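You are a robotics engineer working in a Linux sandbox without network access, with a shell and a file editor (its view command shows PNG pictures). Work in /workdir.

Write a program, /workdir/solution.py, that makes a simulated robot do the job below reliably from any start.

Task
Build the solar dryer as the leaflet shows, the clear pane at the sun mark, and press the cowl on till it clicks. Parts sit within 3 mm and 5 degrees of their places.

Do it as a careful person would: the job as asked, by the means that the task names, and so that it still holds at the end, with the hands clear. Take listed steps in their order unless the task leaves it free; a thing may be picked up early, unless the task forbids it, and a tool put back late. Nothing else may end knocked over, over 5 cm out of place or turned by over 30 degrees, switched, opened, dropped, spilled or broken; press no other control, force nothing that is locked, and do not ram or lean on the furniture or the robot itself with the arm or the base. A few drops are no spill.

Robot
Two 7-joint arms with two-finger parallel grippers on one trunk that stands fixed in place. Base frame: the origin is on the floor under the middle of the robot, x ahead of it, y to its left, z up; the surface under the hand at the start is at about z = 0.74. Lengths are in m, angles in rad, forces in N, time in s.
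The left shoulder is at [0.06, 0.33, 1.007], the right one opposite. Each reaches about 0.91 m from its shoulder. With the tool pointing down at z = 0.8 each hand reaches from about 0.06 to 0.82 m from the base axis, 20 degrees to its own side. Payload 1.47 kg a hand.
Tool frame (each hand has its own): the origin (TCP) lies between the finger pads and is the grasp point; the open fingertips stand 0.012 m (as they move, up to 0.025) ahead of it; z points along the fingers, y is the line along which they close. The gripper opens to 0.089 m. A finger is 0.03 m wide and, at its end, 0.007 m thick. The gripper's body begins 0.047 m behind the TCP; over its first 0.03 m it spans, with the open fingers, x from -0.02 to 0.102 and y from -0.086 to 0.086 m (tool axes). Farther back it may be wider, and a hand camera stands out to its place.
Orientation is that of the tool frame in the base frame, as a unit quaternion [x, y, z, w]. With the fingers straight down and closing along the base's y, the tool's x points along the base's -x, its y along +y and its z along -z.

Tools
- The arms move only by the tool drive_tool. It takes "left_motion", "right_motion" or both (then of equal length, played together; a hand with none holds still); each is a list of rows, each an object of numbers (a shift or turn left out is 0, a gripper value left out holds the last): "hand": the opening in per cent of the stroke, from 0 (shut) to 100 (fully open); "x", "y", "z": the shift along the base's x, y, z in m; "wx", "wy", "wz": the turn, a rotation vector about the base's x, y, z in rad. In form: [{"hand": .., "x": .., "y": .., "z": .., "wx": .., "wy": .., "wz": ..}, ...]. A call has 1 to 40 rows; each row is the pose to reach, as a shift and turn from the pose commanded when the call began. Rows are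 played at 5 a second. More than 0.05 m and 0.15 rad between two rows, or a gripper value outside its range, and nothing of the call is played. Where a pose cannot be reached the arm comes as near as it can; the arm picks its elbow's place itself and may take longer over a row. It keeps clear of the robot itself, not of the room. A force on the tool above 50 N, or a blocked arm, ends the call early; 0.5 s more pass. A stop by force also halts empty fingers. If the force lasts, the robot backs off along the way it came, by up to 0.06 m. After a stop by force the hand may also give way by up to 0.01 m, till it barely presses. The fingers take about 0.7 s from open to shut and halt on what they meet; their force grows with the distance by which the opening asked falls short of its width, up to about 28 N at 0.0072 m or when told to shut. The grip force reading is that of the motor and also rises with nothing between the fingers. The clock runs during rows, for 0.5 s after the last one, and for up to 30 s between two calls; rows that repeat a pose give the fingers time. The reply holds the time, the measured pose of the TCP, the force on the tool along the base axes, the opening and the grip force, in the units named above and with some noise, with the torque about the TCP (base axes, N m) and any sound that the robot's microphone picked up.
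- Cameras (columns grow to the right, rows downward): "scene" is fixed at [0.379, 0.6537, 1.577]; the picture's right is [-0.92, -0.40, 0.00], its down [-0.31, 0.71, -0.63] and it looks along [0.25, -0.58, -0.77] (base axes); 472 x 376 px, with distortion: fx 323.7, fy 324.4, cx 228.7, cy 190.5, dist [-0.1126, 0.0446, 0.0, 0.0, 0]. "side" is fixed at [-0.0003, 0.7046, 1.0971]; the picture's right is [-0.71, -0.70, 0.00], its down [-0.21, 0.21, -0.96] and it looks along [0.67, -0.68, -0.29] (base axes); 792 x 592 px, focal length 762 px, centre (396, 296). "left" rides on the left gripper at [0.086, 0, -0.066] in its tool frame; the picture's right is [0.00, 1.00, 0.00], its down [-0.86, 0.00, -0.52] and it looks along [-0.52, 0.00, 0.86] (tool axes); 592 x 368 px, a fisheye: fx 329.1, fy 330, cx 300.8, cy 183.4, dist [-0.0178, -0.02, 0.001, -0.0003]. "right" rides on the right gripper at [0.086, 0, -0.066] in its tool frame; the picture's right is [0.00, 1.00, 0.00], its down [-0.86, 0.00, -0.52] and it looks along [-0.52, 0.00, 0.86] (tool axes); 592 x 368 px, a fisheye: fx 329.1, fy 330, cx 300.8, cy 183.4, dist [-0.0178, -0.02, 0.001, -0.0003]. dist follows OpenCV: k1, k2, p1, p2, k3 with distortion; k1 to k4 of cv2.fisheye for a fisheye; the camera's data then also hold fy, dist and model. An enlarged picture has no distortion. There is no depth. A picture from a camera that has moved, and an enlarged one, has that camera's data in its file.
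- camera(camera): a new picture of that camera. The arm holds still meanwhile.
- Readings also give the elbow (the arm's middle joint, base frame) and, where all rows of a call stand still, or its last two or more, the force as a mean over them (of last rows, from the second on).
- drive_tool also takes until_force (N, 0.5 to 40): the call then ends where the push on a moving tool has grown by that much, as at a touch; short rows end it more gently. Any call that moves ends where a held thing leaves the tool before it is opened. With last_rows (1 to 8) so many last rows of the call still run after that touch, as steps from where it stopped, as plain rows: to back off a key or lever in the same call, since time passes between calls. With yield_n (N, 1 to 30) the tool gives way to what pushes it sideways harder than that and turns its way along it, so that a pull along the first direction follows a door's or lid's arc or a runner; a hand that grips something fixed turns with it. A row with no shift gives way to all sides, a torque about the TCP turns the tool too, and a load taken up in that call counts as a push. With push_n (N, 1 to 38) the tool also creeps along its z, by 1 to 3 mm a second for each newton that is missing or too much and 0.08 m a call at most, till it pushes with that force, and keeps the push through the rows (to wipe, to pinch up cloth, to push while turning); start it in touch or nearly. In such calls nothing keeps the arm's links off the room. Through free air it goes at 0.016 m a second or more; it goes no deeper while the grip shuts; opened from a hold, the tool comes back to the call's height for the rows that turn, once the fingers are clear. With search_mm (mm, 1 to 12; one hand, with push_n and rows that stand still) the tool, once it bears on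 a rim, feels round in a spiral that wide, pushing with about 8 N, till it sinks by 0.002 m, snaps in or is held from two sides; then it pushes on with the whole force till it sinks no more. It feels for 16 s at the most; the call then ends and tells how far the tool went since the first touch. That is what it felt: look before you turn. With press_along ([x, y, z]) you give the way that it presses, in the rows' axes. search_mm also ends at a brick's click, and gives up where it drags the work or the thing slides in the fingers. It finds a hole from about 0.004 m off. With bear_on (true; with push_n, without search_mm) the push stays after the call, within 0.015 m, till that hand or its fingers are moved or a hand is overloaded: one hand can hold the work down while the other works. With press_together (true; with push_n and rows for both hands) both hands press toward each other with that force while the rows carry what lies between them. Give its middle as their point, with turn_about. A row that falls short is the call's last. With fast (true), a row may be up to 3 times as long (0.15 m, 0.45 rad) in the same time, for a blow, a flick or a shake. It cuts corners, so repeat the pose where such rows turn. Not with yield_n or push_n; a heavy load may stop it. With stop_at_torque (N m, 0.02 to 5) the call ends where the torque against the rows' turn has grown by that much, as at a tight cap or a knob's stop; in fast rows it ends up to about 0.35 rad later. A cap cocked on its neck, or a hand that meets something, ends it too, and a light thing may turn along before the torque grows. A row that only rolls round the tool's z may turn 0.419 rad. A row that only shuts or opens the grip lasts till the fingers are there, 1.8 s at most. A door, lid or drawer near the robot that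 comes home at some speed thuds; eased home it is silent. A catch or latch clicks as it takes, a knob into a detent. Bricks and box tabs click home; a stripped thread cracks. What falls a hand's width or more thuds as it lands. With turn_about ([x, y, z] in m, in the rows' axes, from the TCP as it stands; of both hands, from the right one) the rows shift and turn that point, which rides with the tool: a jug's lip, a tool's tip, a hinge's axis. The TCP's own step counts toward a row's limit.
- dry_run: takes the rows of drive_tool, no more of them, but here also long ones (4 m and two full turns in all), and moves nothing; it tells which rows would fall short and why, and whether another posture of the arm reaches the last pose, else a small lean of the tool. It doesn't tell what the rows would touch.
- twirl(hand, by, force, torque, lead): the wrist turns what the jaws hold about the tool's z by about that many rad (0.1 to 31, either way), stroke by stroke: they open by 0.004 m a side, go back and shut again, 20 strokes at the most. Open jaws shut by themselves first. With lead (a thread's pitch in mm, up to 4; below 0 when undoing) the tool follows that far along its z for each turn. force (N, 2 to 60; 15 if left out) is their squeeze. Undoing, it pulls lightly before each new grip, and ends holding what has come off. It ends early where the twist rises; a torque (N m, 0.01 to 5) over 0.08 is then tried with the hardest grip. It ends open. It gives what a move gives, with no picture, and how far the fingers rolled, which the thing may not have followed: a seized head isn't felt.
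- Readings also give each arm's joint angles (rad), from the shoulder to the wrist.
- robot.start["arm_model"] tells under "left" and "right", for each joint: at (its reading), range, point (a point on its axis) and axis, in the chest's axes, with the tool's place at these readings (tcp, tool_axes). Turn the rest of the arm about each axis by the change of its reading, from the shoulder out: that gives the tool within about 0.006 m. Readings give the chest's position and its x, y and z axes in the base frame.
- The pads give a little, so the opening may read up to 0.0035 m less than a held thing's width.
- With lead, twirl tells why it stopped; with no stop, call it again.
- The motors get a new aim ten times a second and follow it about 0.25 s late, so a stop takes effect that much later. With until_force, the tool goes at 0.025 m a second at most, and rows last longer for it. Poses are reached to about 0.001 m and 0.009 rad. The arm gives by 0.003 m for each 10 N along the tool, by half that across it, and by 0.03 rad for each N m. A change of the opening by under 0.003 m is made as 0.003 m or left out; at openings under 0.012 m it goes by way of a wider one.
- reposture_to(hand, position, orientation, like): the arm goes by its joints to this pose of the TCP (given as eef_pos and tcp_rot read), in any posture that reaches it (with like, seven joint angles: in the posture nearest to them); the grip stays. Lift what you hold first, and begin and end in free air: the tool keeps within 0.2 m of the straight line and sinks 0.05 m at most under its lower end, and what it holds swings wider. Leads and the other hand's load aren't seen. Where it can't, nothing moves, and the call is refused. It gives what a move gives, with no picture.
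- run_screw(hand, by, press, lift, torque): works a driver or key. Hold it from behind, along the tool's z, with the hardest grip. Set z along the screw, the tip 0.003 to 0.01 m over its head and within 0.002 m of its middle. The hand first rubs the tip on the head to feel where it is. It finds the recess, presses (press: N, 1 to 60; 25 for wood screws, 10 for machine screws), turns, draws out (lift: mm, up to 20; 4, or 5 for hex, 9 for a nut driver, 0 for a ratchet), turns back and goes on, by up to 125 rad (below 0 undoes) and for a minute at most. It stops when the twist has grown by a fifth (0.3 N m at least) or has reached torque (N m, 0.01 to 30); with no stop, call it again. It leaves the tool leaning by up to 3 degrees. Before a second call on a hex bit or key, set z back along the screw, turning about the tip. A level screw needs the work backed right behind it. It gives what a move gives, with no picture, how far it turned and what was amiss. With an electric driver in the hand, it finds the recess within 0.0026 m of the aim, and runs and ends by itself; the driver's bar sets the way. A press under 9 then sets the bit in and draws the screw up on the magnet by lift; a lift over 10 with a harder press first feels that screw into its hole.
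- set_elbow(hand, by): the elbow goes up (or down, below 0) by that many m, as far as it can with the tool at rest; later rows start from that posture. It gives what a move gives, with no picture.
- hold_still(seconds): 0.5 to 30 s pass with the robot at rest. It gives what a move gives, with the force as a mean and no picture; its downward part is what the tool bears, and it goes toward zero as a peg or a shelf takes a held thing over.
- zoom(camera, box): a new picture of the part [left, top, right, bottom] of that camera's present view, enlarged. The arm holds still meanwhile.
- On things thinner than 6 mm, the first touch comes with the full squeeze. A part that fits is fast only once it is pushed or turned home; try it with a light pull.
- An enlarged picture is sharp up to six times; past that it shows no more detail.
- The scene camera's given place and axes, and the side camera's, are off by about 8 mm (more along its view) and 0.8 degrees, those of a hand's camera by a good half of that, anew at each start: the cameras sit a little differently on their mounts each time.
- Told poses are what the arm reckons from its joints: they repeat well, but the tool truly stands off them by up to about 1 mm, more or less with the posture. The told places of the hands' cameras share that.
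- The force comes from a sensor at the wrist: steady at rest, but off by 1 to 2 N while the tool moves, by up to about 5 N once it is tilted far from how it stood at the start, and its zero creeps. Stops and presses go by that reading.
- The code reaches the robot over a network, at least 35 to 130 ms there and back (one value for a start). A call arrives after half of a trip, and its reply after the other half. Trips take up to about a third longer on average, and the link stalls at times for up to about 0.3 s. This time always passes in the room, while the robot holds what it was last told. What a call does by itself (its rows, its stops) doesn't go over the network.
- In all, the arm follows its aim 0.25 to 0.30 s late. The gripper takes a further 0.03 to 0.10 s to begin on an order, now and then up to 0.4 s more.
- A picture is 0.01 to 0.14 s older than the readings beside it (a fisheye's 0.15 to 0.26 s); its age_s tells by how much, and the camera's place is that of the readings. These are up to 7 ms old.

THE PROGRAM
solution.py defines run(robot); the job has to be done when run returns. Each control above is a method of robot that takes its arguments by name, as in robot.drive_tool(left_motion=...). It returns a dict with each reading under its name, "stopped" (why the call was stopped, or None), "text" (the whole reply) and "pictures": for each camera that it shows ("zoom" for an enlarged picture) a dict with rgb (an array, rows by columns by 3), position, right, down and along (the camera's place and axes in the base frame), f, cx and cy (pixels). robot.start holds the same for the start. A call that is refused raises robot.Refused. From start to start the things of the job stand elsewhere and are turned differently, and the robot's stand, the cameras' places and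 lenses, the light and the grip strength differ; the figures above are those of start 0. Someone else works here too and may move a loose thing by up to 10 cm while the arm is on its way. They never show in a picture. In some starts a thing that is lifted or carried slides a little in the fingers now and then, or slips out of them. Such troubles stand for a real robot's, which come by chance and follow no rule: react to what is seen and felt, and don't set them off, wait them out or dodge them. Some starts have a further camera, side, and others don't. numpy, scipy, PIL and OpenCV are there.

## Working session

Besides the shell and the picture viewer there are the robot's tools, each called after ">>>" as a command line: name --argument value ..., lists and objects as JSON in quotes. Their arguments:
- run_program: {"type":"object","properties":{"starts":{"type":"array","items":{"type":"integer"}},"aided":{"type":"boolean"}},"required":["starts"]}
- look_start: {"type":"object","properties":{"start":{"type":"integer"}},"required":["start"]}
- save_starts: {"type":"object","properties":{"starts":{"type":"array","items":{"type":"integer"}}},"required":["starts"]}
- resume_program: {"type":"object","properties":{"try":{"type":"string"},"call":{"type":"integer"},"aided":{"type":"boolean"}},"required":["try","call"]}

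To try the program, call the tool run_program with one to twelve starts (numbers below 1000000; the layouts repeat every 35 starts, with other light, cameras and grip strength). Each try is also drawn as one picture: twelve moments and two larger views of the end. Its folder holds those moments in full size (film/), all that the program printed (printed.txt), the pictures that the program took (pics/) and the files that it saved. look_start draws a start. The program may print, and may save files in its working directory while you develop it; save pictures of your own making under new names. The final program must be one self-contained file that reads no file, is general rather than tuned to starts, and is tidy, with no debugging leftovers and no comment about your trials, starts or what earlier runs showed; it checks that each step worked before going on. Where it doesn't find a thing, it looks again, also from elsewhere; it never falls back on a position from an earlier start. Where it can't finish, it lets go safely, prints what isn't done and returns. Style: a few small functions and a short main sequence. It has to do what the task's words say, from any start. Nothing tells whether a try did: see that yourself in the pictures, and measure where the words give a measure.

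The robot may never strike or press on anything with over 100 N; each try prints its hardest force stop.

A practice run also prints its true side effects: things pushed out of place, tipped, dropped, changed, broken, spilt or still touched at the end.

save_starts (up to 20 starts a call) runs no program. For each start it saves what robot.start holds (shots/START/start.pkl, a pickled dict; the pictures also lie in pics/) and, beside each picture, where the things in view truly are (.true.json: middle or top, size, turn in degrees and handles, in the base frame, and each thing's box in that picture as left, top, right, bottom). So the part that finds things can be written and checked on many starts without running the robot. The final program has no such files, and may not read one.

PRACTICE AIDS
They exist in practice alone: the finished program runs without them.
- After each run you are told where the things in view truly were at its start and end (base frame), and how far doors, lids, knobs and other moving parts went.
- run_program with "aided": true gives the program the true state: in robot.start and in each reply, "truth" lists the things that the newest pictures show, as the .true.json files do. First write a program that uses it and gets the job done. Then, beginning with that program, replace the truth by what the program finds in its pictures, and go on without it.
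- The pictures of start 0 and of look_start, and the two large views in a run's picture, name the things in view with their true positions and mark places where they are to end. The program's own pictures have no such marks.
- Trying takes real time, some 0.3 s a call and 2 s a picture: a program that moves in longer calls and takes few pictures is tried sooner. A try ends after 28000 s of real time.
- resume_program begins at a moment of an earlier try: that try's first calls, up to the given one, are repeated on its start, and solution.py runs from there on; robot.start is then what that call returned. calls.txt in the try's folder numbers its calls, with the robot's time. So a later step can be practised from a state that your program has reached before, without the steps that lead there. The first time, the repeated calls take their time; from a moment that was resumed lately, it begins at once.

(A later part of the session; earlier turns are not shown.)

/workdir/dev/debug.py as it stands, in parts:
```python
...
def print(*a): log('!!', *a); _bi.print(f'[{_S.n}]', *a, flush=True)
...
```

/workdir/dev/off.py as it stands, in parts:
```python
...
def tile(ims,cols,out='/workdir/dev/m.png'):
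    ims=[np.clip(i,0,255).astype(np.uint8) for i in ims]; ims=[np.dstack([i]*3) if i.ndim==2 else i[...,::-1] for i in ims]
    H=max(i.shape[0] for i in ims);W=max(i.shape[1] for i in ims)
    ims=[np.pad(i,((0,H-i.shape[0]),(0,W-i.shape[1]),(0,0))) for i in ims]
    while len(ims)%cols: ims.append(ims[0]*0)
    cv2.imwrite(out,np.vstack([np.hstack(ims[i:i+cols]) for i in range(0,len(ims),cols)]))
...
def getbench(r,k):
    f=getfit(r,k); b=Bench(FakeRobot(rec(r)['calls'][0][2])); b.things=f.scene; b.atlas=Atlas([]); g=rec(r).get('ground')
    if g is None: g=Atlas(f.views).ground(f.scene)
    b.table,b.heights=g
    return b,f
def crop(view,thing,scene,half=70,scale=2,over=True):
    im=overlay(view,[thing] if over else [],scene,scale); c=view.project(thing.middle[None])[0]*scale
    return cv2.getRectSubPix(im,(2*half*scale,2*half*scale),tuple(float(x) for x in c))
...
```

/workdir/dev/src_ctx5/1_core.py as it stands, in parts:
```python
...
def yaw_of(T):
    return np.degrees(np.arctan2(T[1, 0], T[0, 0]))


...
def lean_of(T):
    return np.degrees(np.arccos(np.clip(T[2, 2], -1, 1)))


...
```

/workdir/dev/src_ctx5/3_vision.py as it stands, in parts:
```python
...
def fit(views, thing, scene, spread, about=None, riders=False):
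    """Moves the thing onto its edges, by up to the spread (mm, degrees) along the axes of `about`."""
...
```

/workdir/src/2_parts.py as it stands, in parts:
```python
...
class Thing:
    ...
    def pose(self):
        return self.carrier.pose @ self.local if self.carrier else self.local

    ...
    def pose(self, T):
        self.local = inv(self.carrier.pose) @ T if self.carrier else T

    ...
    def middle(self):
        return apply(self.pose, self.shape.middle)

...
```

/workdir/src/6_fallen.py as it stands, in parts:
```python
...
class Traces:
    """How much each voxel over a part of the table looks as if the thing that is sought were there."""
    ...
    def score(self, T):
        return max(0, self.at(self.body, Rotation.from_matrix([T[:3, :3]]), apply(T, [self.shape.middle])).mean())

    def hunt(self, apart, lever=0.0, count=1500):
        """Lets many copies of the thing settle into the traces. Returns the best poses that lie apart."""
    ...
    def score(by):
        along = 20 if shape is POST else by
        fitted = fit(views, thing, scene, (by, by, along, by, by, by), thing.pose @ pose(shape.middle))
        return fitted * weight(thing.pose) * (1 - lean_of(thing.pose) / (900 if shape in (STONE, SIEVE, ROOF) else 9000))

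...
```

View /workdir/dev/m.png

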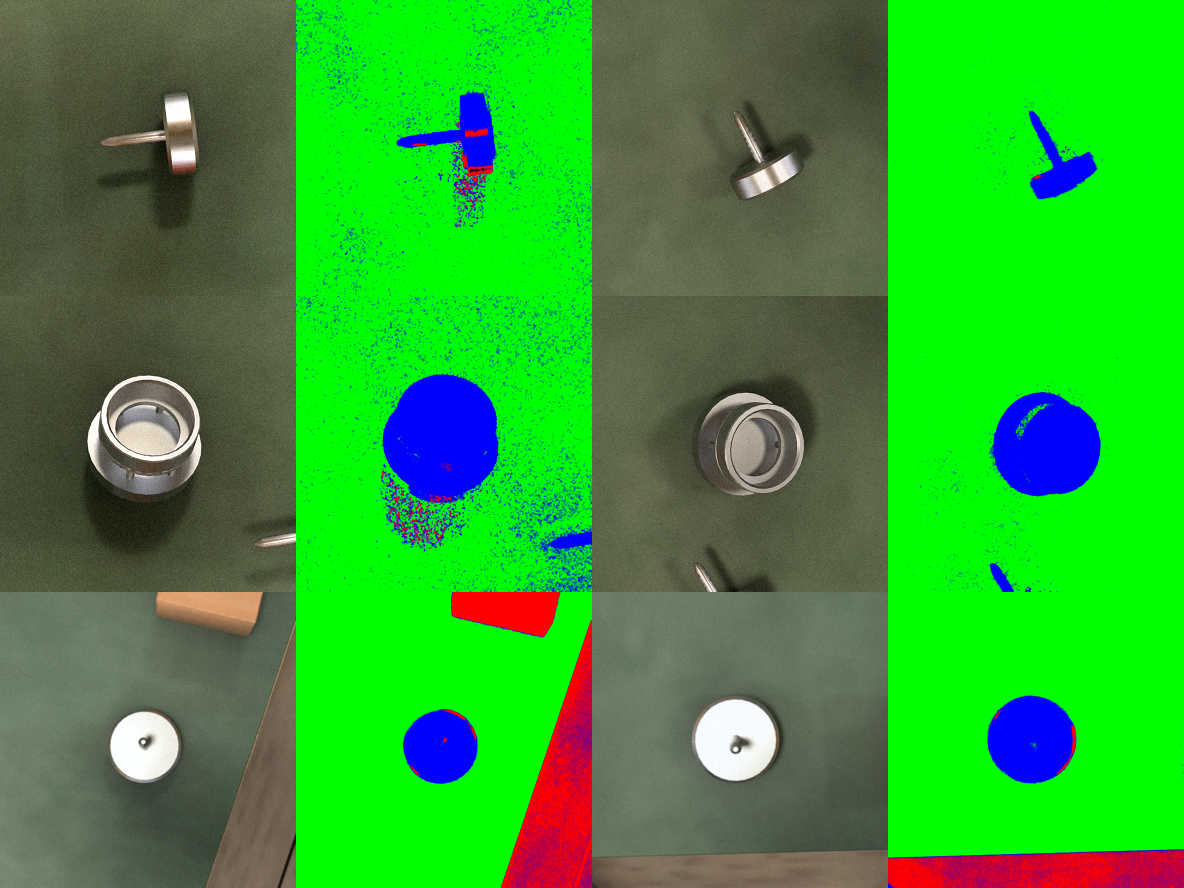

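```bash
cd /workdir; python - <<'E'
exec(open('/workdir/dev/off.py').read())
ims=[]
for r,k in (('020_start1',420),('020_start1',359),('020_start6',60)):
    b,f=getbench(r,k); t=f.thing
    reach = 0.7 * t.shape.radius + 0.03
    tr = Traces(b, f.views, t, *[(c - reach, c + reach) for c in t.middle[:2]], reach / 28)
    for i,T in enumerate(tr.hunt(0.012,0.03)):
        t.pose=T; a=f'{tr.score(T):.2f} {(t.middle*1000).round()} lean {lean_of(T):.0f} yaw {yaw_of(T):.0f}'
        if i==0: ims+=[crop(v,t,b.things,150,1) for v in f.views]
        e=fit(f.views,t,b.things,(6,)*6,t.pose@pose(t.shape.middle))
        print(a,f'-> e {e:.2f} {tr.score(t.pose):.2f} {(t.middle*1000).round()} lean {lean_of(t.pose):.0f}')
    print()
tile(ims,3)
E
```

```text
0.68 [ 532. -485.  762.] lean 87 yaw -71 -> e 0.42 0.66 [ 532. -484.  764.] lean 88
0.61 [ 534. -484.  759.] lean 91 yaw 87 -> e 0.30 0.55 [ 532. -484.  760.] lean 95
0.61 [ 541. -482.  759.] lean 158 yaw 73 -> e 0.17 0.56 [ 545. -482.  760.] lean 159
0.60 [ 532. -481.  758.] lean 84 yaw 85 -> e 0.27 0.61 [ 530. -480.  759.] lean 87
0.61 [ 534. -482.  764.] lean 91 yaw 107 -> e 0.38 0.52 [ 532. -482.  762.] lean 92

0.88 [ 616. -523.  750.] lean 177 yaw 29 -> e 0.38 0.88 [ 615. -523.  756.] lean 172
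0.88 [ 611. -525.  751.] lean 160 yaw -107 -> e 0.35 0.87 [ 614. -525.  755.] lean 164
0.87 [ 619. -524.  753.] lean 155 yaw 27 -> e 0.38 0.87 [ 615. -522.  752.] lean 160
0.88 [ 612. -520.  755.] lean 152 yaw -146 -> e 0.29 0.86 [ 614. -522.  752.] lean 154
0.87 [ 618. -528.  753.] lean 155 yaw 10 -> e 0.37 0.79 [ 616. -527.  748.] lean 152

0.87 [ 474. -339.  748.] lean 162 yaw 151 -> e 0.34 0.44 [ 474. -339.  739.] lean 163
0.87 [ 475. -338.  748.] lean 170 yaw 23 -> e 0.37 0.85 [ 475. -340.  745.] lean 174
0.86 [ 475. -340.  750.] lean 155 yaw -172 -> e 0.27 0.68 [ 476. -341.  744.] lean 158
0.86 [ 476. -340.  750.] lean 155 yaw -104 -> e 0.36 0.74 [ 477. -340.  745.] lean 158
0.85 [ 476. -338.  751.] lean 144 yaw -36 -> e 0.29 0.83 [ 478. -339.  750.] lean 144
```

View /workdir/dev/m.png

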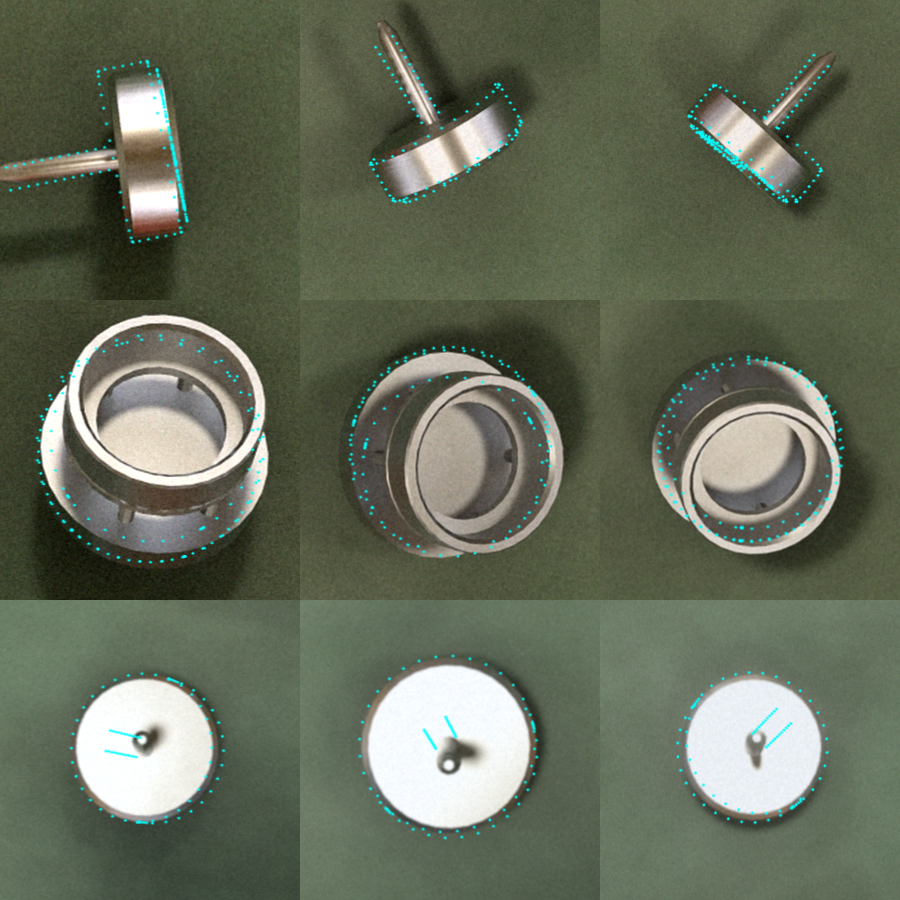

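```bash
cd /workdir && wc -l src/*.py dev/*.py && cat src/1_core.py src/2_parts.py
```

```text
   143 src/1_core.py
   258 src/2_parts.py
   121 src/3_vision.py
   108 src/4_search.py
   184 src/5_arm.py
   174 src/6_bench.py
   127 src/6_fallen.py
   247 src/7_plan.py
   568 src/8_steps.py
    11 dev/c.py
    19 dev/cal0.py
    16 dev/cal1.py
   102 dev/debug.py
    11 dev/ed.py
    25 dev/exp_collect.py
    15 dev/kin.py
    12 dev/leaf.py
    64 dev/lib0.py
    20 dev/m.py
    22 dev/meas1.py
    15 dev/meas2.py
    14 dev/mont.py
   133 dev/off.py
     7 dev/p.py
    14 dev/r5.py
    22 dev/t1.py
    24 dev/t10.py
    22 dev/t11.py
    17 dev/t2.py
    23 dev/t3.py
     8 dev/t4.py
    51 dev/t5.py
     9 dev/t6.py
     9 dev/t7.py
     5 dev/t8.py
    12 dev/t9.py
    11 dev/tab.py
     6 dev/v.py
    70 dev/vis0.py
  2719 total
"""Builds the solar dryer in the order of its leaflet, guided by the two hand cameras and by touch."""
import contextlib
import functools
import itertools
import time
from types import SimpleNamespace

import cv2
import numpy as np
from scipy.ndimage import map_coordinates
from scipy.optimize import least_squares
from scipy.spatial import ConvexHull
from scipy.spatial.transform import Rotation

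TABLE = 0.74
MM = 0.001
STROKE = 0.089
UP = np.array([0.0, 0.0, 1.0])


class Trouble(Exception):
    """A step did not work."""


# ---------------------------------------------------------------- poses (4 x 4 matrices)

def pose(p=(0, 0, 0), w=(0, 0, 0)):
    T = np.eye(4)
    T[:3, :3] = cv2.Rodrigues(np.array(w, float))[0]
    T[:3, 3] = p
    return T


def flat(x=0.0, y=0.0, z=0.0, yaw=0.0):
    return pose((x, y, z), (0, 0, np.radians(yaw)))


def tool(p, heading, tilt):
    """Fingers down, tilted toward the heading (degrees), with the camera on the upper side."""
    return flat(*p, heading) @ pose(w=(0, -np.radians(tilt), 0)) @ np.diag([1.0, -1, -1, 1])


def shifted(T, d):
    return pose(d) @ T


def raised(T, by):
    return shifted(T, UP * by)


def backed(T, by):
    """A tool pose taken back from a grip: as steeply upward as the fingers can slide off."""
    way = UP - T[:3, 1] * T[2, 1]
    return shifted(T, by * way / np.linalg.norm(way))


def inv(T):
    return np.linalg.inv(T)


def apply(T, points):
    return np.asarray(points, float) @ T[:3, :3].T + T[:3, 3]


def turn_between(A, B):
    return Rotation.from_matrix(B[:3, :3] @ A[:3, :3].T).as_rotvec()


def turned(point, degrees):
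    """A turn by this rotation vector about the point."""
    return pose(point, np.radians(degrees)) @ pose(-np.array(point))


def between(A, B, part):
    T = pose(w=turn_between(A, B) * part) @ A
    T[:3, 3] = A[:3, 3] + (B[:3, 3] - A[:3, 3]) * part
    return T


def angle(A, B):
    return np.degrees(np.linalg.norm(turn_between(A, B)))


def yaw_of(T):
    return np.degrees(np.arctan2(T[1, 0], T[0, 0]))


def heading_of(T):
    """The yaw that a tool has when it is swung down the shortest way."""
    return np.degrees(np.arctan2(T[1, 0] + T[0, 1], T[0, 0] - T[1, 1]))


def lean_of(T):
    return np.degrees(np.arccos(np.clip(T[2, 2], -1, 1)))


def distance(A, B):
    return np.linalg.norm(A[:3, 3] - B[:3, 3])


def wrapped(degrees, period=360):
    return (degrees + period / 2) % period - period / 2


# ---------------------------------------------------------------- pictures

class View:
    """A hand camera's picture, with the lens and the place that it was taken from."""

    def __init__(self, picture, arm):
        self.lens, self.arm = picture, arm
        self.image = np.asarray(picture["rgb"], np.float32)
        self.told = pose(picture["position"])
        axes = np.array([picture["right"], picture["down"], picture["along"]]).T
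        self.told[:3, :3] = Rotation.from_matrix(axes).as_matrix()
        self.hands = []

    @property
    def eye(self):
        return self.told @ self.arm.eye_error

    def project(self, points, eye=None):
        eye, lens = self.eye if eye is None else eye, self.lens
        c = (points - eye[:3, 3]) @ eye[:3, :3]
        xy = c[..., :2] / np.maximum(c[..., 2:], 1e-3)
        if lens.get("model") == "fisheye":
            r = np.linalg.norm(xy, axis=-1, keepdims=True) + 1e-9
            a = np.minimum(np.arctan(r), 1.3)
            xy = xy / r * a * np.polyval([*lens["dist"][3::-1], 1], a * a)
        return xy * [lens["f"], lens.get("fy", lens["f"])] + [lens["cx"] - 0.5, lens["cy"] - 0.5]

    def inside(self, uv, border=3):
        return ((uv > border) & (uv < np.array(self.image.shape[1::-1]) - 1 - border)).all(-1)

    def paint(self, canvas, points, value):
        """Fills what a convex body covers in the picture."""
        if apply(inv(self.eye), points)[:, 2].min() > 0.01:
            cv2.fillConvexPoly(canvas, cv2.convexHull(self.project(points).astype(np.int32)), value)

    def sample(self, uv, image=None):
        uv = uv.astype(np.float32)
        return cv2.remap(self.image if image is None else image, uv[..., 0], uv[..., 1], cv2.INTER_LINEAR,
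                         borderMode=cv2.BORDER_REPLICATE)


# ---------------------------------------------------------------- shapes (given in mm, kept in m)

def span(size):
    return (-size, size) if np.isscalar(size) else size


def box(x, y, z):
    return np.array(list(itertools.product(span(x), span(y), span(z))), float)


def drum(radius, z, x=0, y=0):
    return np.vstack([ring(radius, level, x, y, 12)[:, :3] for level in z])


def line(a, b, pitch=5):
    """Points along an edge, each with the edge's direction."""
    a, b = np.array(a, float), np.array(b, float)
    length = np.linalg.norm(b - a)
    count = int(np.clip(length / pitch, 2, 16))
    parts = (np.arange(count)[:, None] + 0.75) / (count + 0.5)
    return np.hstack([a + (b - a) * parts, np.tile((b - a) / length, (count, 1))])


def path(corners, z, pitch=5):
    return np.vstack([line((*a, z), (*b, z), pitch) for a, b in zip(corners, corners[1:])])


def outline(x, y, z):
    (x0, x1), (y0, y1) = span(x), span(y)
    return path([(x0, y0), (x1, y0), (x1, y1), (x0, y1), (x0, y0)], z)


def uprights(x, y, z):
    return np.vstack([line((a, b, z[0]), (a, b, z[1])) for a in span(x) for b in span(y)])


def wire(x, y, z):
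    return np.vstack([outline(x, y, z[0]), outline(x, y, z[1]), uprights(x, y, z)])


def ring(radius, z, x=0, y=0, count=32, arc=(0, 360)):
    a = np.radians(np.linspace(*arc, count, endpoint=False))
    return np.c_[x + radius * np.cos(a), y + radius * np.sin(a), z + 0 * a, -np.sin(a), np.cos(a), 0 * a]


def patch(x, y, z, count=4):
    return np.array(list(itertools.product(np.linspace(*span(x), count), np.linspace(*span(y), count), [z])))


class Solid:
    """A convex body: its tint, the planes that bound it and points along its edges."""

    def __init__(self, corners, tint):
        corners, self.tint = np.asarray(corners) * MM, tint
        hull = ConvexHull(corners)
        self.planes, self.area = np.unique(hull.equations.round(6), axis=0), hull.area
        pairs = {tuple(sorted(pair)) for face in hull.simplices for pair in itertools.combinations(face, 2)}
        self.points = np.unique(np.vstack([
            np.linspace(corners[a], corners[b], 2 + int(np.linalg.norm(corners[a] - corners[b]) / 0.01))
            for a, b in pairs]).round(6), axis=0)

    def heights(self, points):
        return points @ self.planes[:, :3].T + self.planes[:, 3]

    def hides(self, points, eye, grown):
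        a, b = self.heights(points) - grown, self.heights(eye) - grown
        part = a / (a - b + 1e-12)
        enters, leaves = np.where(a > 0, part, 0).max(1), np.where(b > 0, part, 1).min(1)
        return (enters < leaves) & ~((a > 0) & (b > 0)).any(1)


class Shape:
    """A kind of thing: its solids (the first `clear` hide nothing), edges, round walls and patches of colour.

    It is the same in `ways` turns about its upright (0: in all); in `alike` turns only its marks tell them apart.
    The tints are those of the first solid and of the others."""

    def __init__(self, name, solids, edges=(), drums=(), colours=(), tints=("plain",), ways=1, alike=1, marks=(),
                 clear=0):
        self.name, self.drums, self.ways, self.alike = name, np.array(drums, float) * MM, ways, alike
        self.tints, self.solids = tints, [Solid(corners, tints[-1 if k else 0]) for k, corners in enumerate(solids)]
        self.opaque, self.middle = self.solids[clear:], np.mean(solids[0], axis=0) * MM
        self.points = np.vstack([solid.points for solid in self.solids])
        self.corners = box(*zip(self.points.min(0), self.points.max(0)))
        self.height, self.radius = self.points[:, 2].max(), np.linalg.norm(self.points, axis=1).max()
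        self.edges = np.vstack([np.zeros((0, 6)), *edges, *marks]) * [MM, MM, MM, 1, 1, 1]
        self.colours = [(colour, points[:, :3] * MM) for colour, points in colours]
        self.marks = Shape(name, solids, marks) if marks else None

    def edges_from(self, eye):
        """The edges, with the outlines that the round walls have for this eye."""
        edges = [self.edges]
        for (radius, *heights), sign in itertools.product(self.drums, (1, -1)):
            a = np.arctan2(eye[1], eye[0]) + sign * np.arccos(min(1, radius / np.hypot(*eye[:2])))
            edges.append(line(*[(radius * np.cos(a), radius * np.sin(a), z) for z in heights], 0.002))
        return np.vstack(edges)


CORNERS = [(-85, -65), (85, -65), (85, 65), (-85, 65)]
SUN, DIAL_HOLE = (0, -79), (60, -30)
SOCKETS = [((x - 12.55, x + 12.55), (y - 12.55, y + 12.55)) for x, y in CORNERS]
BASE = Shape(
    "base", [box(110, 90, (0, 22)), box(70, 58, (21, 22.3)), box(51, 29.6, (22, 26))],
    [wire(110, 90, (0, 22)), outline(70, 58, 22.6), *[outline(x, y, 22) for x, y in SOCKETS]],
    tints=("wood", "plain"), alike=2, marks=[ring(5.5, 22.2, *SUN, 24)],
    colours=[("wood", outline(103, 84, 22)), ("wood", outline(78, 66, 22)), ("dark", outline(63, 51, 22)),
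             ("dark", patch(40, 30, 22)), ("!wood", outline(120, 100, 22))])
STONE = Shape(
    "stone", [box(45, 24, (0, 22))], [wire(44.7, 23.8, (0.8, 21.2))], ways=2,
    colours=[("speckled", patch(41, 20, 22, 5)), ("!speckled", outline(53, 32, 22))])
GROOVES = [line((x, y, 20), (x, y, 154), 12) for x, y in ((12, -2.8), (12, 2.8), (-2.8, 12), (2.8, 12))]
NOTCH = [(12, -2.8), (6, -2.8), (6, 2.8), (12, 2.8)]
POST = Shape(
    "post", [box(12, 12, (0, 154)), drum(3.6, (154, 166))],
    [path([(12, -2.8), (12, -12), (-12, -12), (-12, 12), (-2.8, 12)], 154), path([(12, 2.8), (12, 12), (2.8, 12)], 154),
     uprights(12, 12, (0, 154)), outline(12, 12, 0), *GROOVES], [(3.9, 154, 163)],
    tints=("wood",), alike=4, marks=[path(NOTCH, 154, 1.3), path([(y, x) for x, y in NOTCH], 154, 1.3)],
    colours=[("wood", patch(7, 7, 154, 3)), ("wood", patch(7, 7, 84, 3))])
RUNNERS = (43.5, 88)
WALL = Shape(
    "runner wall", [box(58, 2, (0, 136)), *[box(51, (2, 22), (z - 7.5, z)) for z in RUNNERS],
                    *[box(51, (2, 11.7), (z, z + 8)) for z in RUNNERS]],
    [wire(58, 2, (0, 136)), *[line((-42, y, z + dz), (42, y, z + dz), 10) for z in RUNNERS
                              for y, dz in ((22, 0), (22, -7.5), (11.7, 0), (11.7, 8), (2, 8))]],
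    colours=[("white", line((-52, 0, 136), (52, 0, 136)))], tints=("plain", "wood"))
PANEL = Shape(
    "black panel", [box(78, 2, (0, 136))], [wire(78, 2, (0, 136))], ways=2,
    colours=[("dark", line((-72, 0, 130), (72, 0, 130)))])
PANE = Shape(
    "clear pane", [box(78, 2, (0, 136)), box(72, 2.3, (122, 136))],
    [wire(72, 2.3, (122, 136)), wire(78, 2, (0, 136))[::2],
     *[line((x, y, 122), (x, y, 136), 1.2) for x in (-72, 72) for y in (-2.3, 2.3)],
     *[line((x, -2.3, 136), (x, 2.3, 136), 0.6) for x in (-72, 72)]], ways=2, clear=1,
    colours=[("yellow", line((-68, 0, 130), (68, 0, 130)))], tints=("yellow",))
SIEVE = Shape(
    "sieve", [box(71.7, 56.2, (0, 3)), *[box(71.7, y, (0, 18)) for y in ((-56.2, -46.2), (46.2, 56.2))],
              *[box(x, 56.2, (0, 18)) for x in ((-71.7, -61.7), (61.7, 71.7))]],
    [wire(71.7, 56.2, (0, 18)), outline(61.7, 46.2, 18)], ways=2, tints=("plain", "wood"),
    colours=[("wood", outline(66.7, 51.2, 18)), ("grey", outline(50, 35, 18)), ("green", outline(84, 68, 18))])
ROOF = Shape(
    "roof", [box(110, 90, (0, 6)), drum(23, (6, 26))],
    [wire(110, 90, (0, 6)), ring(22.4, 26), ring(18.5, 26), *[ring(5.3, 6, x, y, 12) for x, y in CORNERS]],
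    [(23, 6, 26)],
    [("red", outline(103, 83, 6)), ("red", outline(45, 45, 6)), ("!red", outline(118, 98, 6)),
     ("!red", ring(20, 26))], tints=("red", "plain"), alike=2, marks=[ring(8, 6.3, *DIAL_HOLE, 24)])
PIPE = Shape(
    "pipe", [drum(17, (0, 70))], [ring(17, 0), ring(17, 70), ring(13.5, 70)], [(17, 0, 70)], ways=0,
    colours=[*[("black", ring(11, z, count=8)) for z in (10, 40, 70)], ("green", ring(27, 70)), ("green", ring(27, 10))])
COWL = Shape(
    "cowl", [np.vstack([drum(25, (22.5, 30.5)), [0, 0, 41]]), drum(21, (0, 22.5))],
    [ring(25, 30.5, count=64), ring(25, 22.5), ring(21, 0)], [(25, 22.5, 30.5), (21, 0, 11)], ways=0,
    colours=[("grey", ring(8, 36)), ("grey", ring(21, 31)), ("!grey", ring(31, 28))])
THERMOMETER = Shape(
    "thermometer", [np.vstack([drum(19, (28, 39.3)), drum(16.8, [41])]), drum(2.5, (0, 28))],
    [ring(16.8, 41), ring(2, 41, count=8), ring(19, 39.3), ring(19, 28.5)], [(19, 28.5, 39.3), (2.5, 3, 28)],
    [("white", ring(6.5, 41)), ("!green", ring(15, 41)), ("!grey", ring(23.5, 39)), ("green", ring(28, 30))],
    alike=72, marks=[*[ring(radius, 41, arc=(-25, 210)) for radius in (10.7, 14)],
                     *[line(*[ring(r, 41, arc=(a, a))[0, :3] for r in (11, 13.7)], 0.6) for a in (-30, 50, 130, 210)]])
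ROUND = (PIPE, COWL, THERMOMETER)
STAND = Shape(
    "stand", [box(105, 25, (0, 18))], [wire(105, 25, (0, 18))], tints=("wood",),
    colours=[("wood", outline(99, 19, 18)), ("green", outline(118, 38, 18))])
RACK = Shape(
    "rack", [box(54, 96, (0, 22))], [wire(54, 96, (0, 22))], tints=("wood",),
    colours=[("wood", patch(46, 88, 22, 6)), ("!wood", outline(66, 122, 22))])
STAND_SLOTS = [(POST, flat(x * MM, 0, 0.006)) for x in (-82.5, -27.5, 27.5, 82.5)]
RACK_SLOTS = [(shape, flat(0, y * MM, 0.006, yaw) @ pose(w=(np.radians(lean), 0, 0))) for shape, y, yaw, lean in (
    (WALL, -71.3, 180, -3.5), (PANE, -24, 0, 1.4), (PANEL, 24, 0, 1.4), (WALL, 71.3, 0, -3.5))]


@functools.cache
def hand_shape(width):
    """The gripper at this opening, in its tool frame; its camera is left out of what hides things."""
    half = width / MM / 2
    tip = fingertip(width) / MM
    solids = [box((30, 110), 20, (-98, -62)), np.vstack([box(24, 52, (-46, -45)), box(38, 52, (-155, -90))]),
              box((-58, -33), 18, (-119, -80)), drum(42, (-270, -155))]
    for sign in ([1, 1, 1], [1, -1, 1]):
        solids += [box(16, (half, half + 7), (tip - 10, tip)) * sign,
                   box(16, (half, half + 14), (tip - 42, tip - 10)) * sign,
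                   np.vstack([box(12, (half, half + 20), (tip - 42, tip - 38)),
                              box(12, (20, 58 + 0.65 * half), (tip - 95, tip - 64))]) * sign]
    return Shape("hand", solids, clear=1)


def fingertip(width):
    """How far the fingertips stand ahead of the TCP."""
    return np.sqrt(0.055 ** 2 - (width / 2 - 0.0085) ** 2) - 0.0288


class Thing:
    """A shape at a pose. It goes along with its carrier, if it has one."""

    def __init__(self, shape, local=None, carrier=None):
        self.shape, self.carrier, self.local = shape, carrier, np.eye(4) if local is None else local
        self.origin = self.grip = self.width = None

    @property
    def pose(self):
        return self.carrier.pose @ self.local if self.carrier else self.local

    @pose.setter
    def pose(self, T):
        self.local = inv(self.carrier.pose) @ T if self.carrier else T

    @property
    def corners(self):
        return apply(self.pose, self.shape.corners)

    @property
    def middle(self):
        return apply(self.pose, self.shape.middle)

    @property
    def stands(self):
        """Whether it is upright on the table."""
        return lean_of(self.pose) < 3 and abs(self.pose[2, 3] - TABLE) < 0.003

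    @property
    def lost(self):
        return self.pose[2, 3] < TABLE / 2

    def forget(self):
        self.carrier, self.local = None, np.eye(4)

    def attach(self, carrier):
        T, self.carrier = self.pose, carrier
        self.pose = T

    @property
    def root(self):
        return self.carrier.root if self.carrier else self

    def rides_on(self, other):
        return self is other or bool(self.carrier and self.carrier.rides_on(other))

    def hides(self, points, eye, grown):
        back = inv(self.pose)
        points, eye = apply(back, points), apply(back, eye)
        return np.any([solid.hides(points, eye, grown) for solid in self.shape.opaque], axis=0)

    def covers(self, points, margin):
        """Which of these points lie over or under the thing."""
        xy, corners = apply(inv(self.pose), points)[..., :2], self.shape.corners[:, :2]
        return ((xy > corners[0] - margin) & (xy < corners[-1] + margin)).all(-1)

    def gap_to(self, points, far=0.05):
        """About how near the nearest of these points is, up to `far`."""
        points, corners = apply(inv(self.pose), points), self.shape.corners
        points = points[((points > corners[0] - far) & (points < corners[-1] + far)).all(1)]
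        return min(solid.heights(points).max(1).min(initial=far) for solid in self.shape.solids)

    def gap(self, other):
        if self.shape.radius + other.shape.radius + 0.05 < distance(self.pose, other.pose):
            return 0.05
        return min(a.gap_to(apply(b.pose, b.shape.points)) for a, b in ((self, other), (other, self)))
```

```bash
cd /workdir && cat src/3_vision.py src/4_search.py
```

```text
# ---------------------------------------------------------------- fitting a shape to the edges in pictures

def edges_in_sight(things, scene, eye):
    """The edge points of these things that nothing hides from the eye, and their directions."""
    edges = [(thing.pose, thing.shape.edges_from(apply(inv(thing.pose), eye))) for thing in things]
    points = np.vstack([apply(T, e[:, :3]) for T, e in edges])
    directions = np.vstack([e[:, 3:] @ T[:3, :3].T for T, e in edges])
    rays = (points - eye) / np.linalg.norm(points - eye, axis=1, keepdims=True)
    seen = np.abs((rays * directions).sum(1)) < 0.99
    for thing in {*things, *scene}:
        seen[seen] = ~thing.hides(points[seen], eye, -0.0003 if thing in things else 0.001)
    return points[seen], directions[seen]


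def edge_profiles(view, things, scene, about, reach):
    """For each edge point in the picture: how it moves with a twist, and the contrast across it.

    Both are counted in pixels, or in steps of 0.4 mm where the pixels are finer than that."""
    points, directions = edges_in_sight(things, scene + view.hands, view.eye[:3, 3])
    uv = view.project(points)
    points, directions, uv = (a[view.inside(uv)] for a in (points, directions, uv))
    if not len(uv):
        return np.zeros((0, 6)), np.zeros((0, 4 * reach + 1))
    slope = np.stack([view.project(points + 1e-5 * axis) - uv for axis in np.eye(3)], -1) / 1e-5
    along = np.einsum("nij,nj->ni", slope, directions)
    along /= np.linalg.norm(along, axis=1, keepdims=True)
    across = along[:, ::-1] * [-1, 1]
    slope = np.einsum("ni,nij->nj", across, slope)
    unit = np.maximum(1, 0.0004 * np.linalg.norm(slope, axis=1, keepdims=True))
    along, across, slope = along * unit, across * unit, slope / unit
    moves = np.hstack([slope @ about[:3, :3], np.cross(points - about[:3, 3], slope) @ about[:3, :3]])
    steps = np.arange(-2 * reach - 2, 2 * reach + 3)[None, :, None] / 2
    strip = np.mean([view.sample((uv + k * along)[:, None] + steps * across[:, None]) for k in range(-3, 4)], axis=0)
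    contrast = np.linalg.norm(strip[:, 4:] - strip[:, :-4], axis=2)
    return moves, contrast / (2 * np.median(contrast) + 3)


def best_twist(moves, contrast, spread):
    """The twist within the spread that lays the most edge points on contrast."""
    random, reach = np.random.default_rng(0), contrast.shape[1] // 2
    strength = (contrast ** 2 / (contrast ** 2 + 4)).astype(np.float32)
    leaders, rows = np.zeros((1, 6)), np.arange(len(moves))
    for scale in (1, 0.2, 0.07):
        twists = leaders[random.integers(len(leaders), size=3000)] + random.uniform(-scale, scale, (3000, 6)) * spread
        twists[0] = leaders[0]
        shifts = 2 * twists @ moves.T
        blur = 1 + 2 * int(0.1 * scale * np.abs(moves * spread).sum(1).mean())
        columns = np.clip(np.rint(shifts).astype(int) + reach, 0, 2 * reach)
        score = cv2.dilate(strength, np.ones((1, blur)))[rows, columns].mean(1)
        leaders = twists[np.argsort(0.01 * ((twists / spread) ** 2).sum(1) - score)[:12]]
    return leaders[0]


def nearest_edges(contrast):
    """The offset (pixels) of the nearest clear edge in each profile, and whether there is one."""
    offsets = (np.arange(1, contrast.shape[1] - 1) - contrast.shape[1] // 2) / 2
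    before, here, after = contrast[:, :-2], contrast[:, 1:-1], contrast[:, 2:]
    peaks = np.where((here >= before) & (here > after), np.minimum(here, 6), 0)
    rows, best = np.arange(len(here)), np.argmax(peaks / (1 + (offsets / 1.5) ** 2), 1)
    a, b, c = before[rows, best], here[rows, best], after[rows, best]
    return offsets[best] + np.clip((a - c) / (a - 2 * b + c - 1e-9), -1, 1) / 4, peaks[rows, best] > 1.2


def all_profiles(views, things, scene, about, reach):
    return [np.vstack(part) for part in zip(*[edge_profiles(view, things, scene, about, reach) for view in views])]


def agreement(views, things, scene):
    """About the share of the edge points in sight that lie on an edge in the pictures."""
    offsets, clear = nearest_edges(all_profiles(views, things, scene, np.eye(4), 4)[1])
    return (clear / (1 + offsets ** 4)).sum() / (len(clear) + 10)


def fit(views, thing, scene, spread, about=None, riders=False):
    """Moves the thing onto its edges, by up to the spread (mm, degrees) along the axes of `about`."""
    things = [thing] + [t for t in scene if riders and t is not thing and t.rides_on(thing)]
    spread = np.r_[np.array(spread[:3]) * MM, np.radians(spread[3:])] + 1e-6
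    about = thing.pose if about is None else about
    first, twist = inv(about) @ thing.pose, np.zeros(6)

    def profiles(reach):
        thing.pose = about @ pose(twist[:3], twist[3:]) @ first
        return all_profiles(views, things, scene, about @ pose(twist[:3]), reach)

    widest = np.abs(profiles(1)[0] * spread).sum(1).max(initial=0)
    for scale in (1, 0.25):
        moves, contrast = profiles(int(np.clip(scale * widest, 3, 120)))
        if len(moves) < 12:
            return 0.0
        twist += best_twist(moves, contrast, spread * scale)
    for slack in (1.5, 1.0, 0.6, 0.5, 0.5):
        moves, contrast = profiles(4)
        offsets, clear = nearest_edges(contrast)
        weighted = moves.T * clear / (1 + (offsets / slack) ** 2) ** 2
        prior = 4 / spread ** 2
        twist += np.linalg.solve(weighted @ moves + np.diag(prior), weighted @ offsets - prior * twist)
    thing.pose = about @ pose(twist[:3], twist[3:]) @ first
    return agreement(views, things, scene)


def likeliest(thing, poses, score):
    """Tries the thing at each pose, and leaves it as it was when the score was highest. Returns that score."""
    tried = []
    for T in poses:
        thing.pose = T
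        tried.append((score(), thing.pose))
    best, thing.pose = max(tried, key=lambda each: each[0])
    return best


def turn_right_way(views, thing, scene):
    """Turns a thing to the way round that its marks show, if they show it clearly."""
    if not thing.shape.marks:
        return
    others = [other for other in scene if other is not thing]
    poses = [thing.pose @ flat(yaw=360 * k / thing.shape.alike) for k in range(thing.shape.alike)]
    scores = [agreement(views, [Thing(thing.shape.marks, T)], others) for T in poses]
    if max(scores) > 1.2 * scores[0] + 0.08:
        thing.pose = poses[np.argmax(scores)]


# ---------------------------------------------------------------- searching by colour

def ramp(x, zero, one):
    return np.clip((x - zero) / (one - zero), 0, 1)


def colour_maps(view):
    """How well each pixel fits each colour, judged against the green of the table, and whether a hand covers it."""
    logs = np.log(cv2.GaussianBlur(view.image, (0, 0), 0.7) + 4)
    soft = cv2.GaussianBlur(logs, (0, 0), 0.8)
    greenness = 2 * soft[..., 1] - soft[..., 0] - soft[..., 2]
    r, g, b = np.moveaxis(soft - np.median(soft[greenness > np.percentile(greenness, 85)], axis=0), -1, 0)
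    light, r, b = (r + g + b) / 3, r - g, b - g
    grain = cv2.GaussianBlur(np.abs(logs - cv2.GaussianBlur(logs, (0, 0), 2.5)).mean(2), (0, 0), 2.5)
    green, plain = ramp(np.hypot(r, b), 0.17, 0.09), ramp(np.hypot(r - 0.18, b - 0.19), 0.18, 0.1)
    maps = dict(green=green, grey=plain * ramp(light, -0.35, -0.1), white=plain * ramp(light, 0.25, 0.6),
                dark=plain * ramp(light, 0.0, -0.2), black=(1 - green) * ramp(light, -0.45, -0.7),
                speckled=plain * ramp(grain, 0.04, 0.09) * ramp(light, -0.5, -0.2),
                red=ramp(r, 0.55, 0.7) * ramp(b, -0.15, -0.05),
                wood=ramp(r - b, 0.15, 0.28) * ramp(r, 0.72, 0.6) * ramp(b, -0.65, -0.45),
                yellow=ramp(b, -0.35, -0.6), seen=np.ones_like(r))
    maps["plain"] = 1 - np.max([maps[colour] for colour in ("green", "red", "wood", "yellow")], axis=0)
    for hand in view.hands:
        for solid in hand.shape.opaque:
            view.paint(maps["seen"], apply(hand.pose, solid.points), 0)
    maps["seen"] = cv2.erode(maps["seen"], np.ones((9, 9)), borderValue=0)
    return maps


class Atlas:
    """Level cuts through what some pictures show of a part of the table."""
    CELL, RIM = 0.004, 44

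    def __init__(self, views, x=(0.26, 1.02), y=(-0.76, 0.68)):
        self.views, self.maps, self.cuts = views, [colour_maps(view) for view in views], {}
        rim = self.RIM * self.CELL
        self.grid = np.stack(np.meshgrid(*[np.arange(a - rim, b + rim, self.CELL) for a, b in (x, y)], [TABLE],
                                         indexing="ij"), -1)[:, :, 0].astype(np.float32)

    def samples(self, colour, height):
        level = round(height / self.CELL)
        if level not in self.cuts:
            self.cuts[level] = [view.project(self.grid + UP * level * self.CELL).astype(np.float32)
                                for view in self.views]
        return np.array([view.sample(uv, maps[colour])
                         for view, uv, maps in zip(self.views, self.cuts[level], self.maps)])

    def layer(self, colour, height):
        """The mean fit of a colour ("!" for its absence) over the pictures that see each cell at this height."""
        if colour[0] == "!":
            return 1 - self.layer(colour[1:], height)
        seen = self.samples("seen", height)
        return ((self.samples(colour, height) * seen).sum(0) + 0.025) / (seen.sum(0) + 0.05)

    def scores(self, thing, scene):
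        """How well the colours of the thing and its riders fit at each cell, and the best turn there."""
        riders = [rider for rider in {thing, *scene} if rider.rides_on(thing)]
        roofs = [rider for rider in riders if rider.shape is ROOF]
        marks = [(colour, apply(inv(thing.pose) @ rider.pose, points))
                 for rider in roofs or riders for colour, points in rider.shape.colours]
        rows, columns = np.array(self.grid.shape[:2]) - 2 * self.RIM
        yaws = np.arange(0, 180 if len(marks) == len(thing.shape.colours) else 360, 4)
        yaws = yaws[:1] if thing.shape in ROUND else yaws
        logs = np.zeros((len(yaws), rows, columns), np.float32)
        for colour, points in marks:
            layer = self.layer(colour, points[:, 2].mean())
            for total, yaw in zip(logs, yaws):
                cells = np.rint(apply(flat(yaw=yaw), points[::1 + len(points) // 33])[:, :2] / self.CELL).astype(int)
                total += np.log(sum(layer[i:i + rows, j:j + columns] for i, j in cells + self.RIM) / len(cells) + 0.02)
        return np.exp(logs.max(0) / len(marks)), yaws[logs.argmax(0)]

    def search(self, thing, scene, count):
        """The best few places for the thing that no other thing takes up, each with its score."""
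        scores, yaws = self.scores(thing, scene)
        places, found = self.grid[self.RIM:-self.RIM, self.RIM:-self.RIM], []
        for other in scene:
            if not other.rides_on(thing) and not other.carrier:
                scores[other.covers(places, 0.0)] = 0
        for _ in range(count):
            cell = np.unravel_index(scores.argmax(), scores.shape)
            found.append((scores[cell], flat(*places[cell], yaws[cell])))
            scores[np.linalg.norm(places - places[cell], axis=-1) < 0.03] = 0
        return found

    def ground(self, scene):
        """Which cells are table, and how high the strange things on them may be."""
        def bare(height):
            return (self.samples("green", height) * self.samples("seen", height)).max(0) > 0.5

        def opened(mask, size):
            return cv2.morphologyEx(mask.astype(np.uint8), cv2.MORPH_OPEN, np.ones((size, size)))

        cloth = opened(bare(0), 9)
        table = cv2.fillConvexPoly(0 * cloth, cv2.convexHull(cv2.findNonZero(cloth)), 1)
        strange = cv2.erode(table, np.ones((7, 7))) & ~bare(0)
        for thing in scene:
            strange[thing.covers(self.grid, 0.02)] = 0
        strange, heights = opened(strange, 5), np.zeros(table.shape, np.float32)
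        for height in np.arange(0.02, 0.29, 0.02):
            heights[strange > 0] = height
            strange = opened(strange & ~bare(height), 3)
        return table > 0, cv2.dilate(heights, np.ones((5, 5)))

    def cells(self, points):
        index = np.rint((points[:, :2] - self.grid[0, 0, :2]) / self.CELL).astype(int)
        return tuple(np.clip(index, 0, np.array(self.grid.shape[:2]) - 1).T)
```

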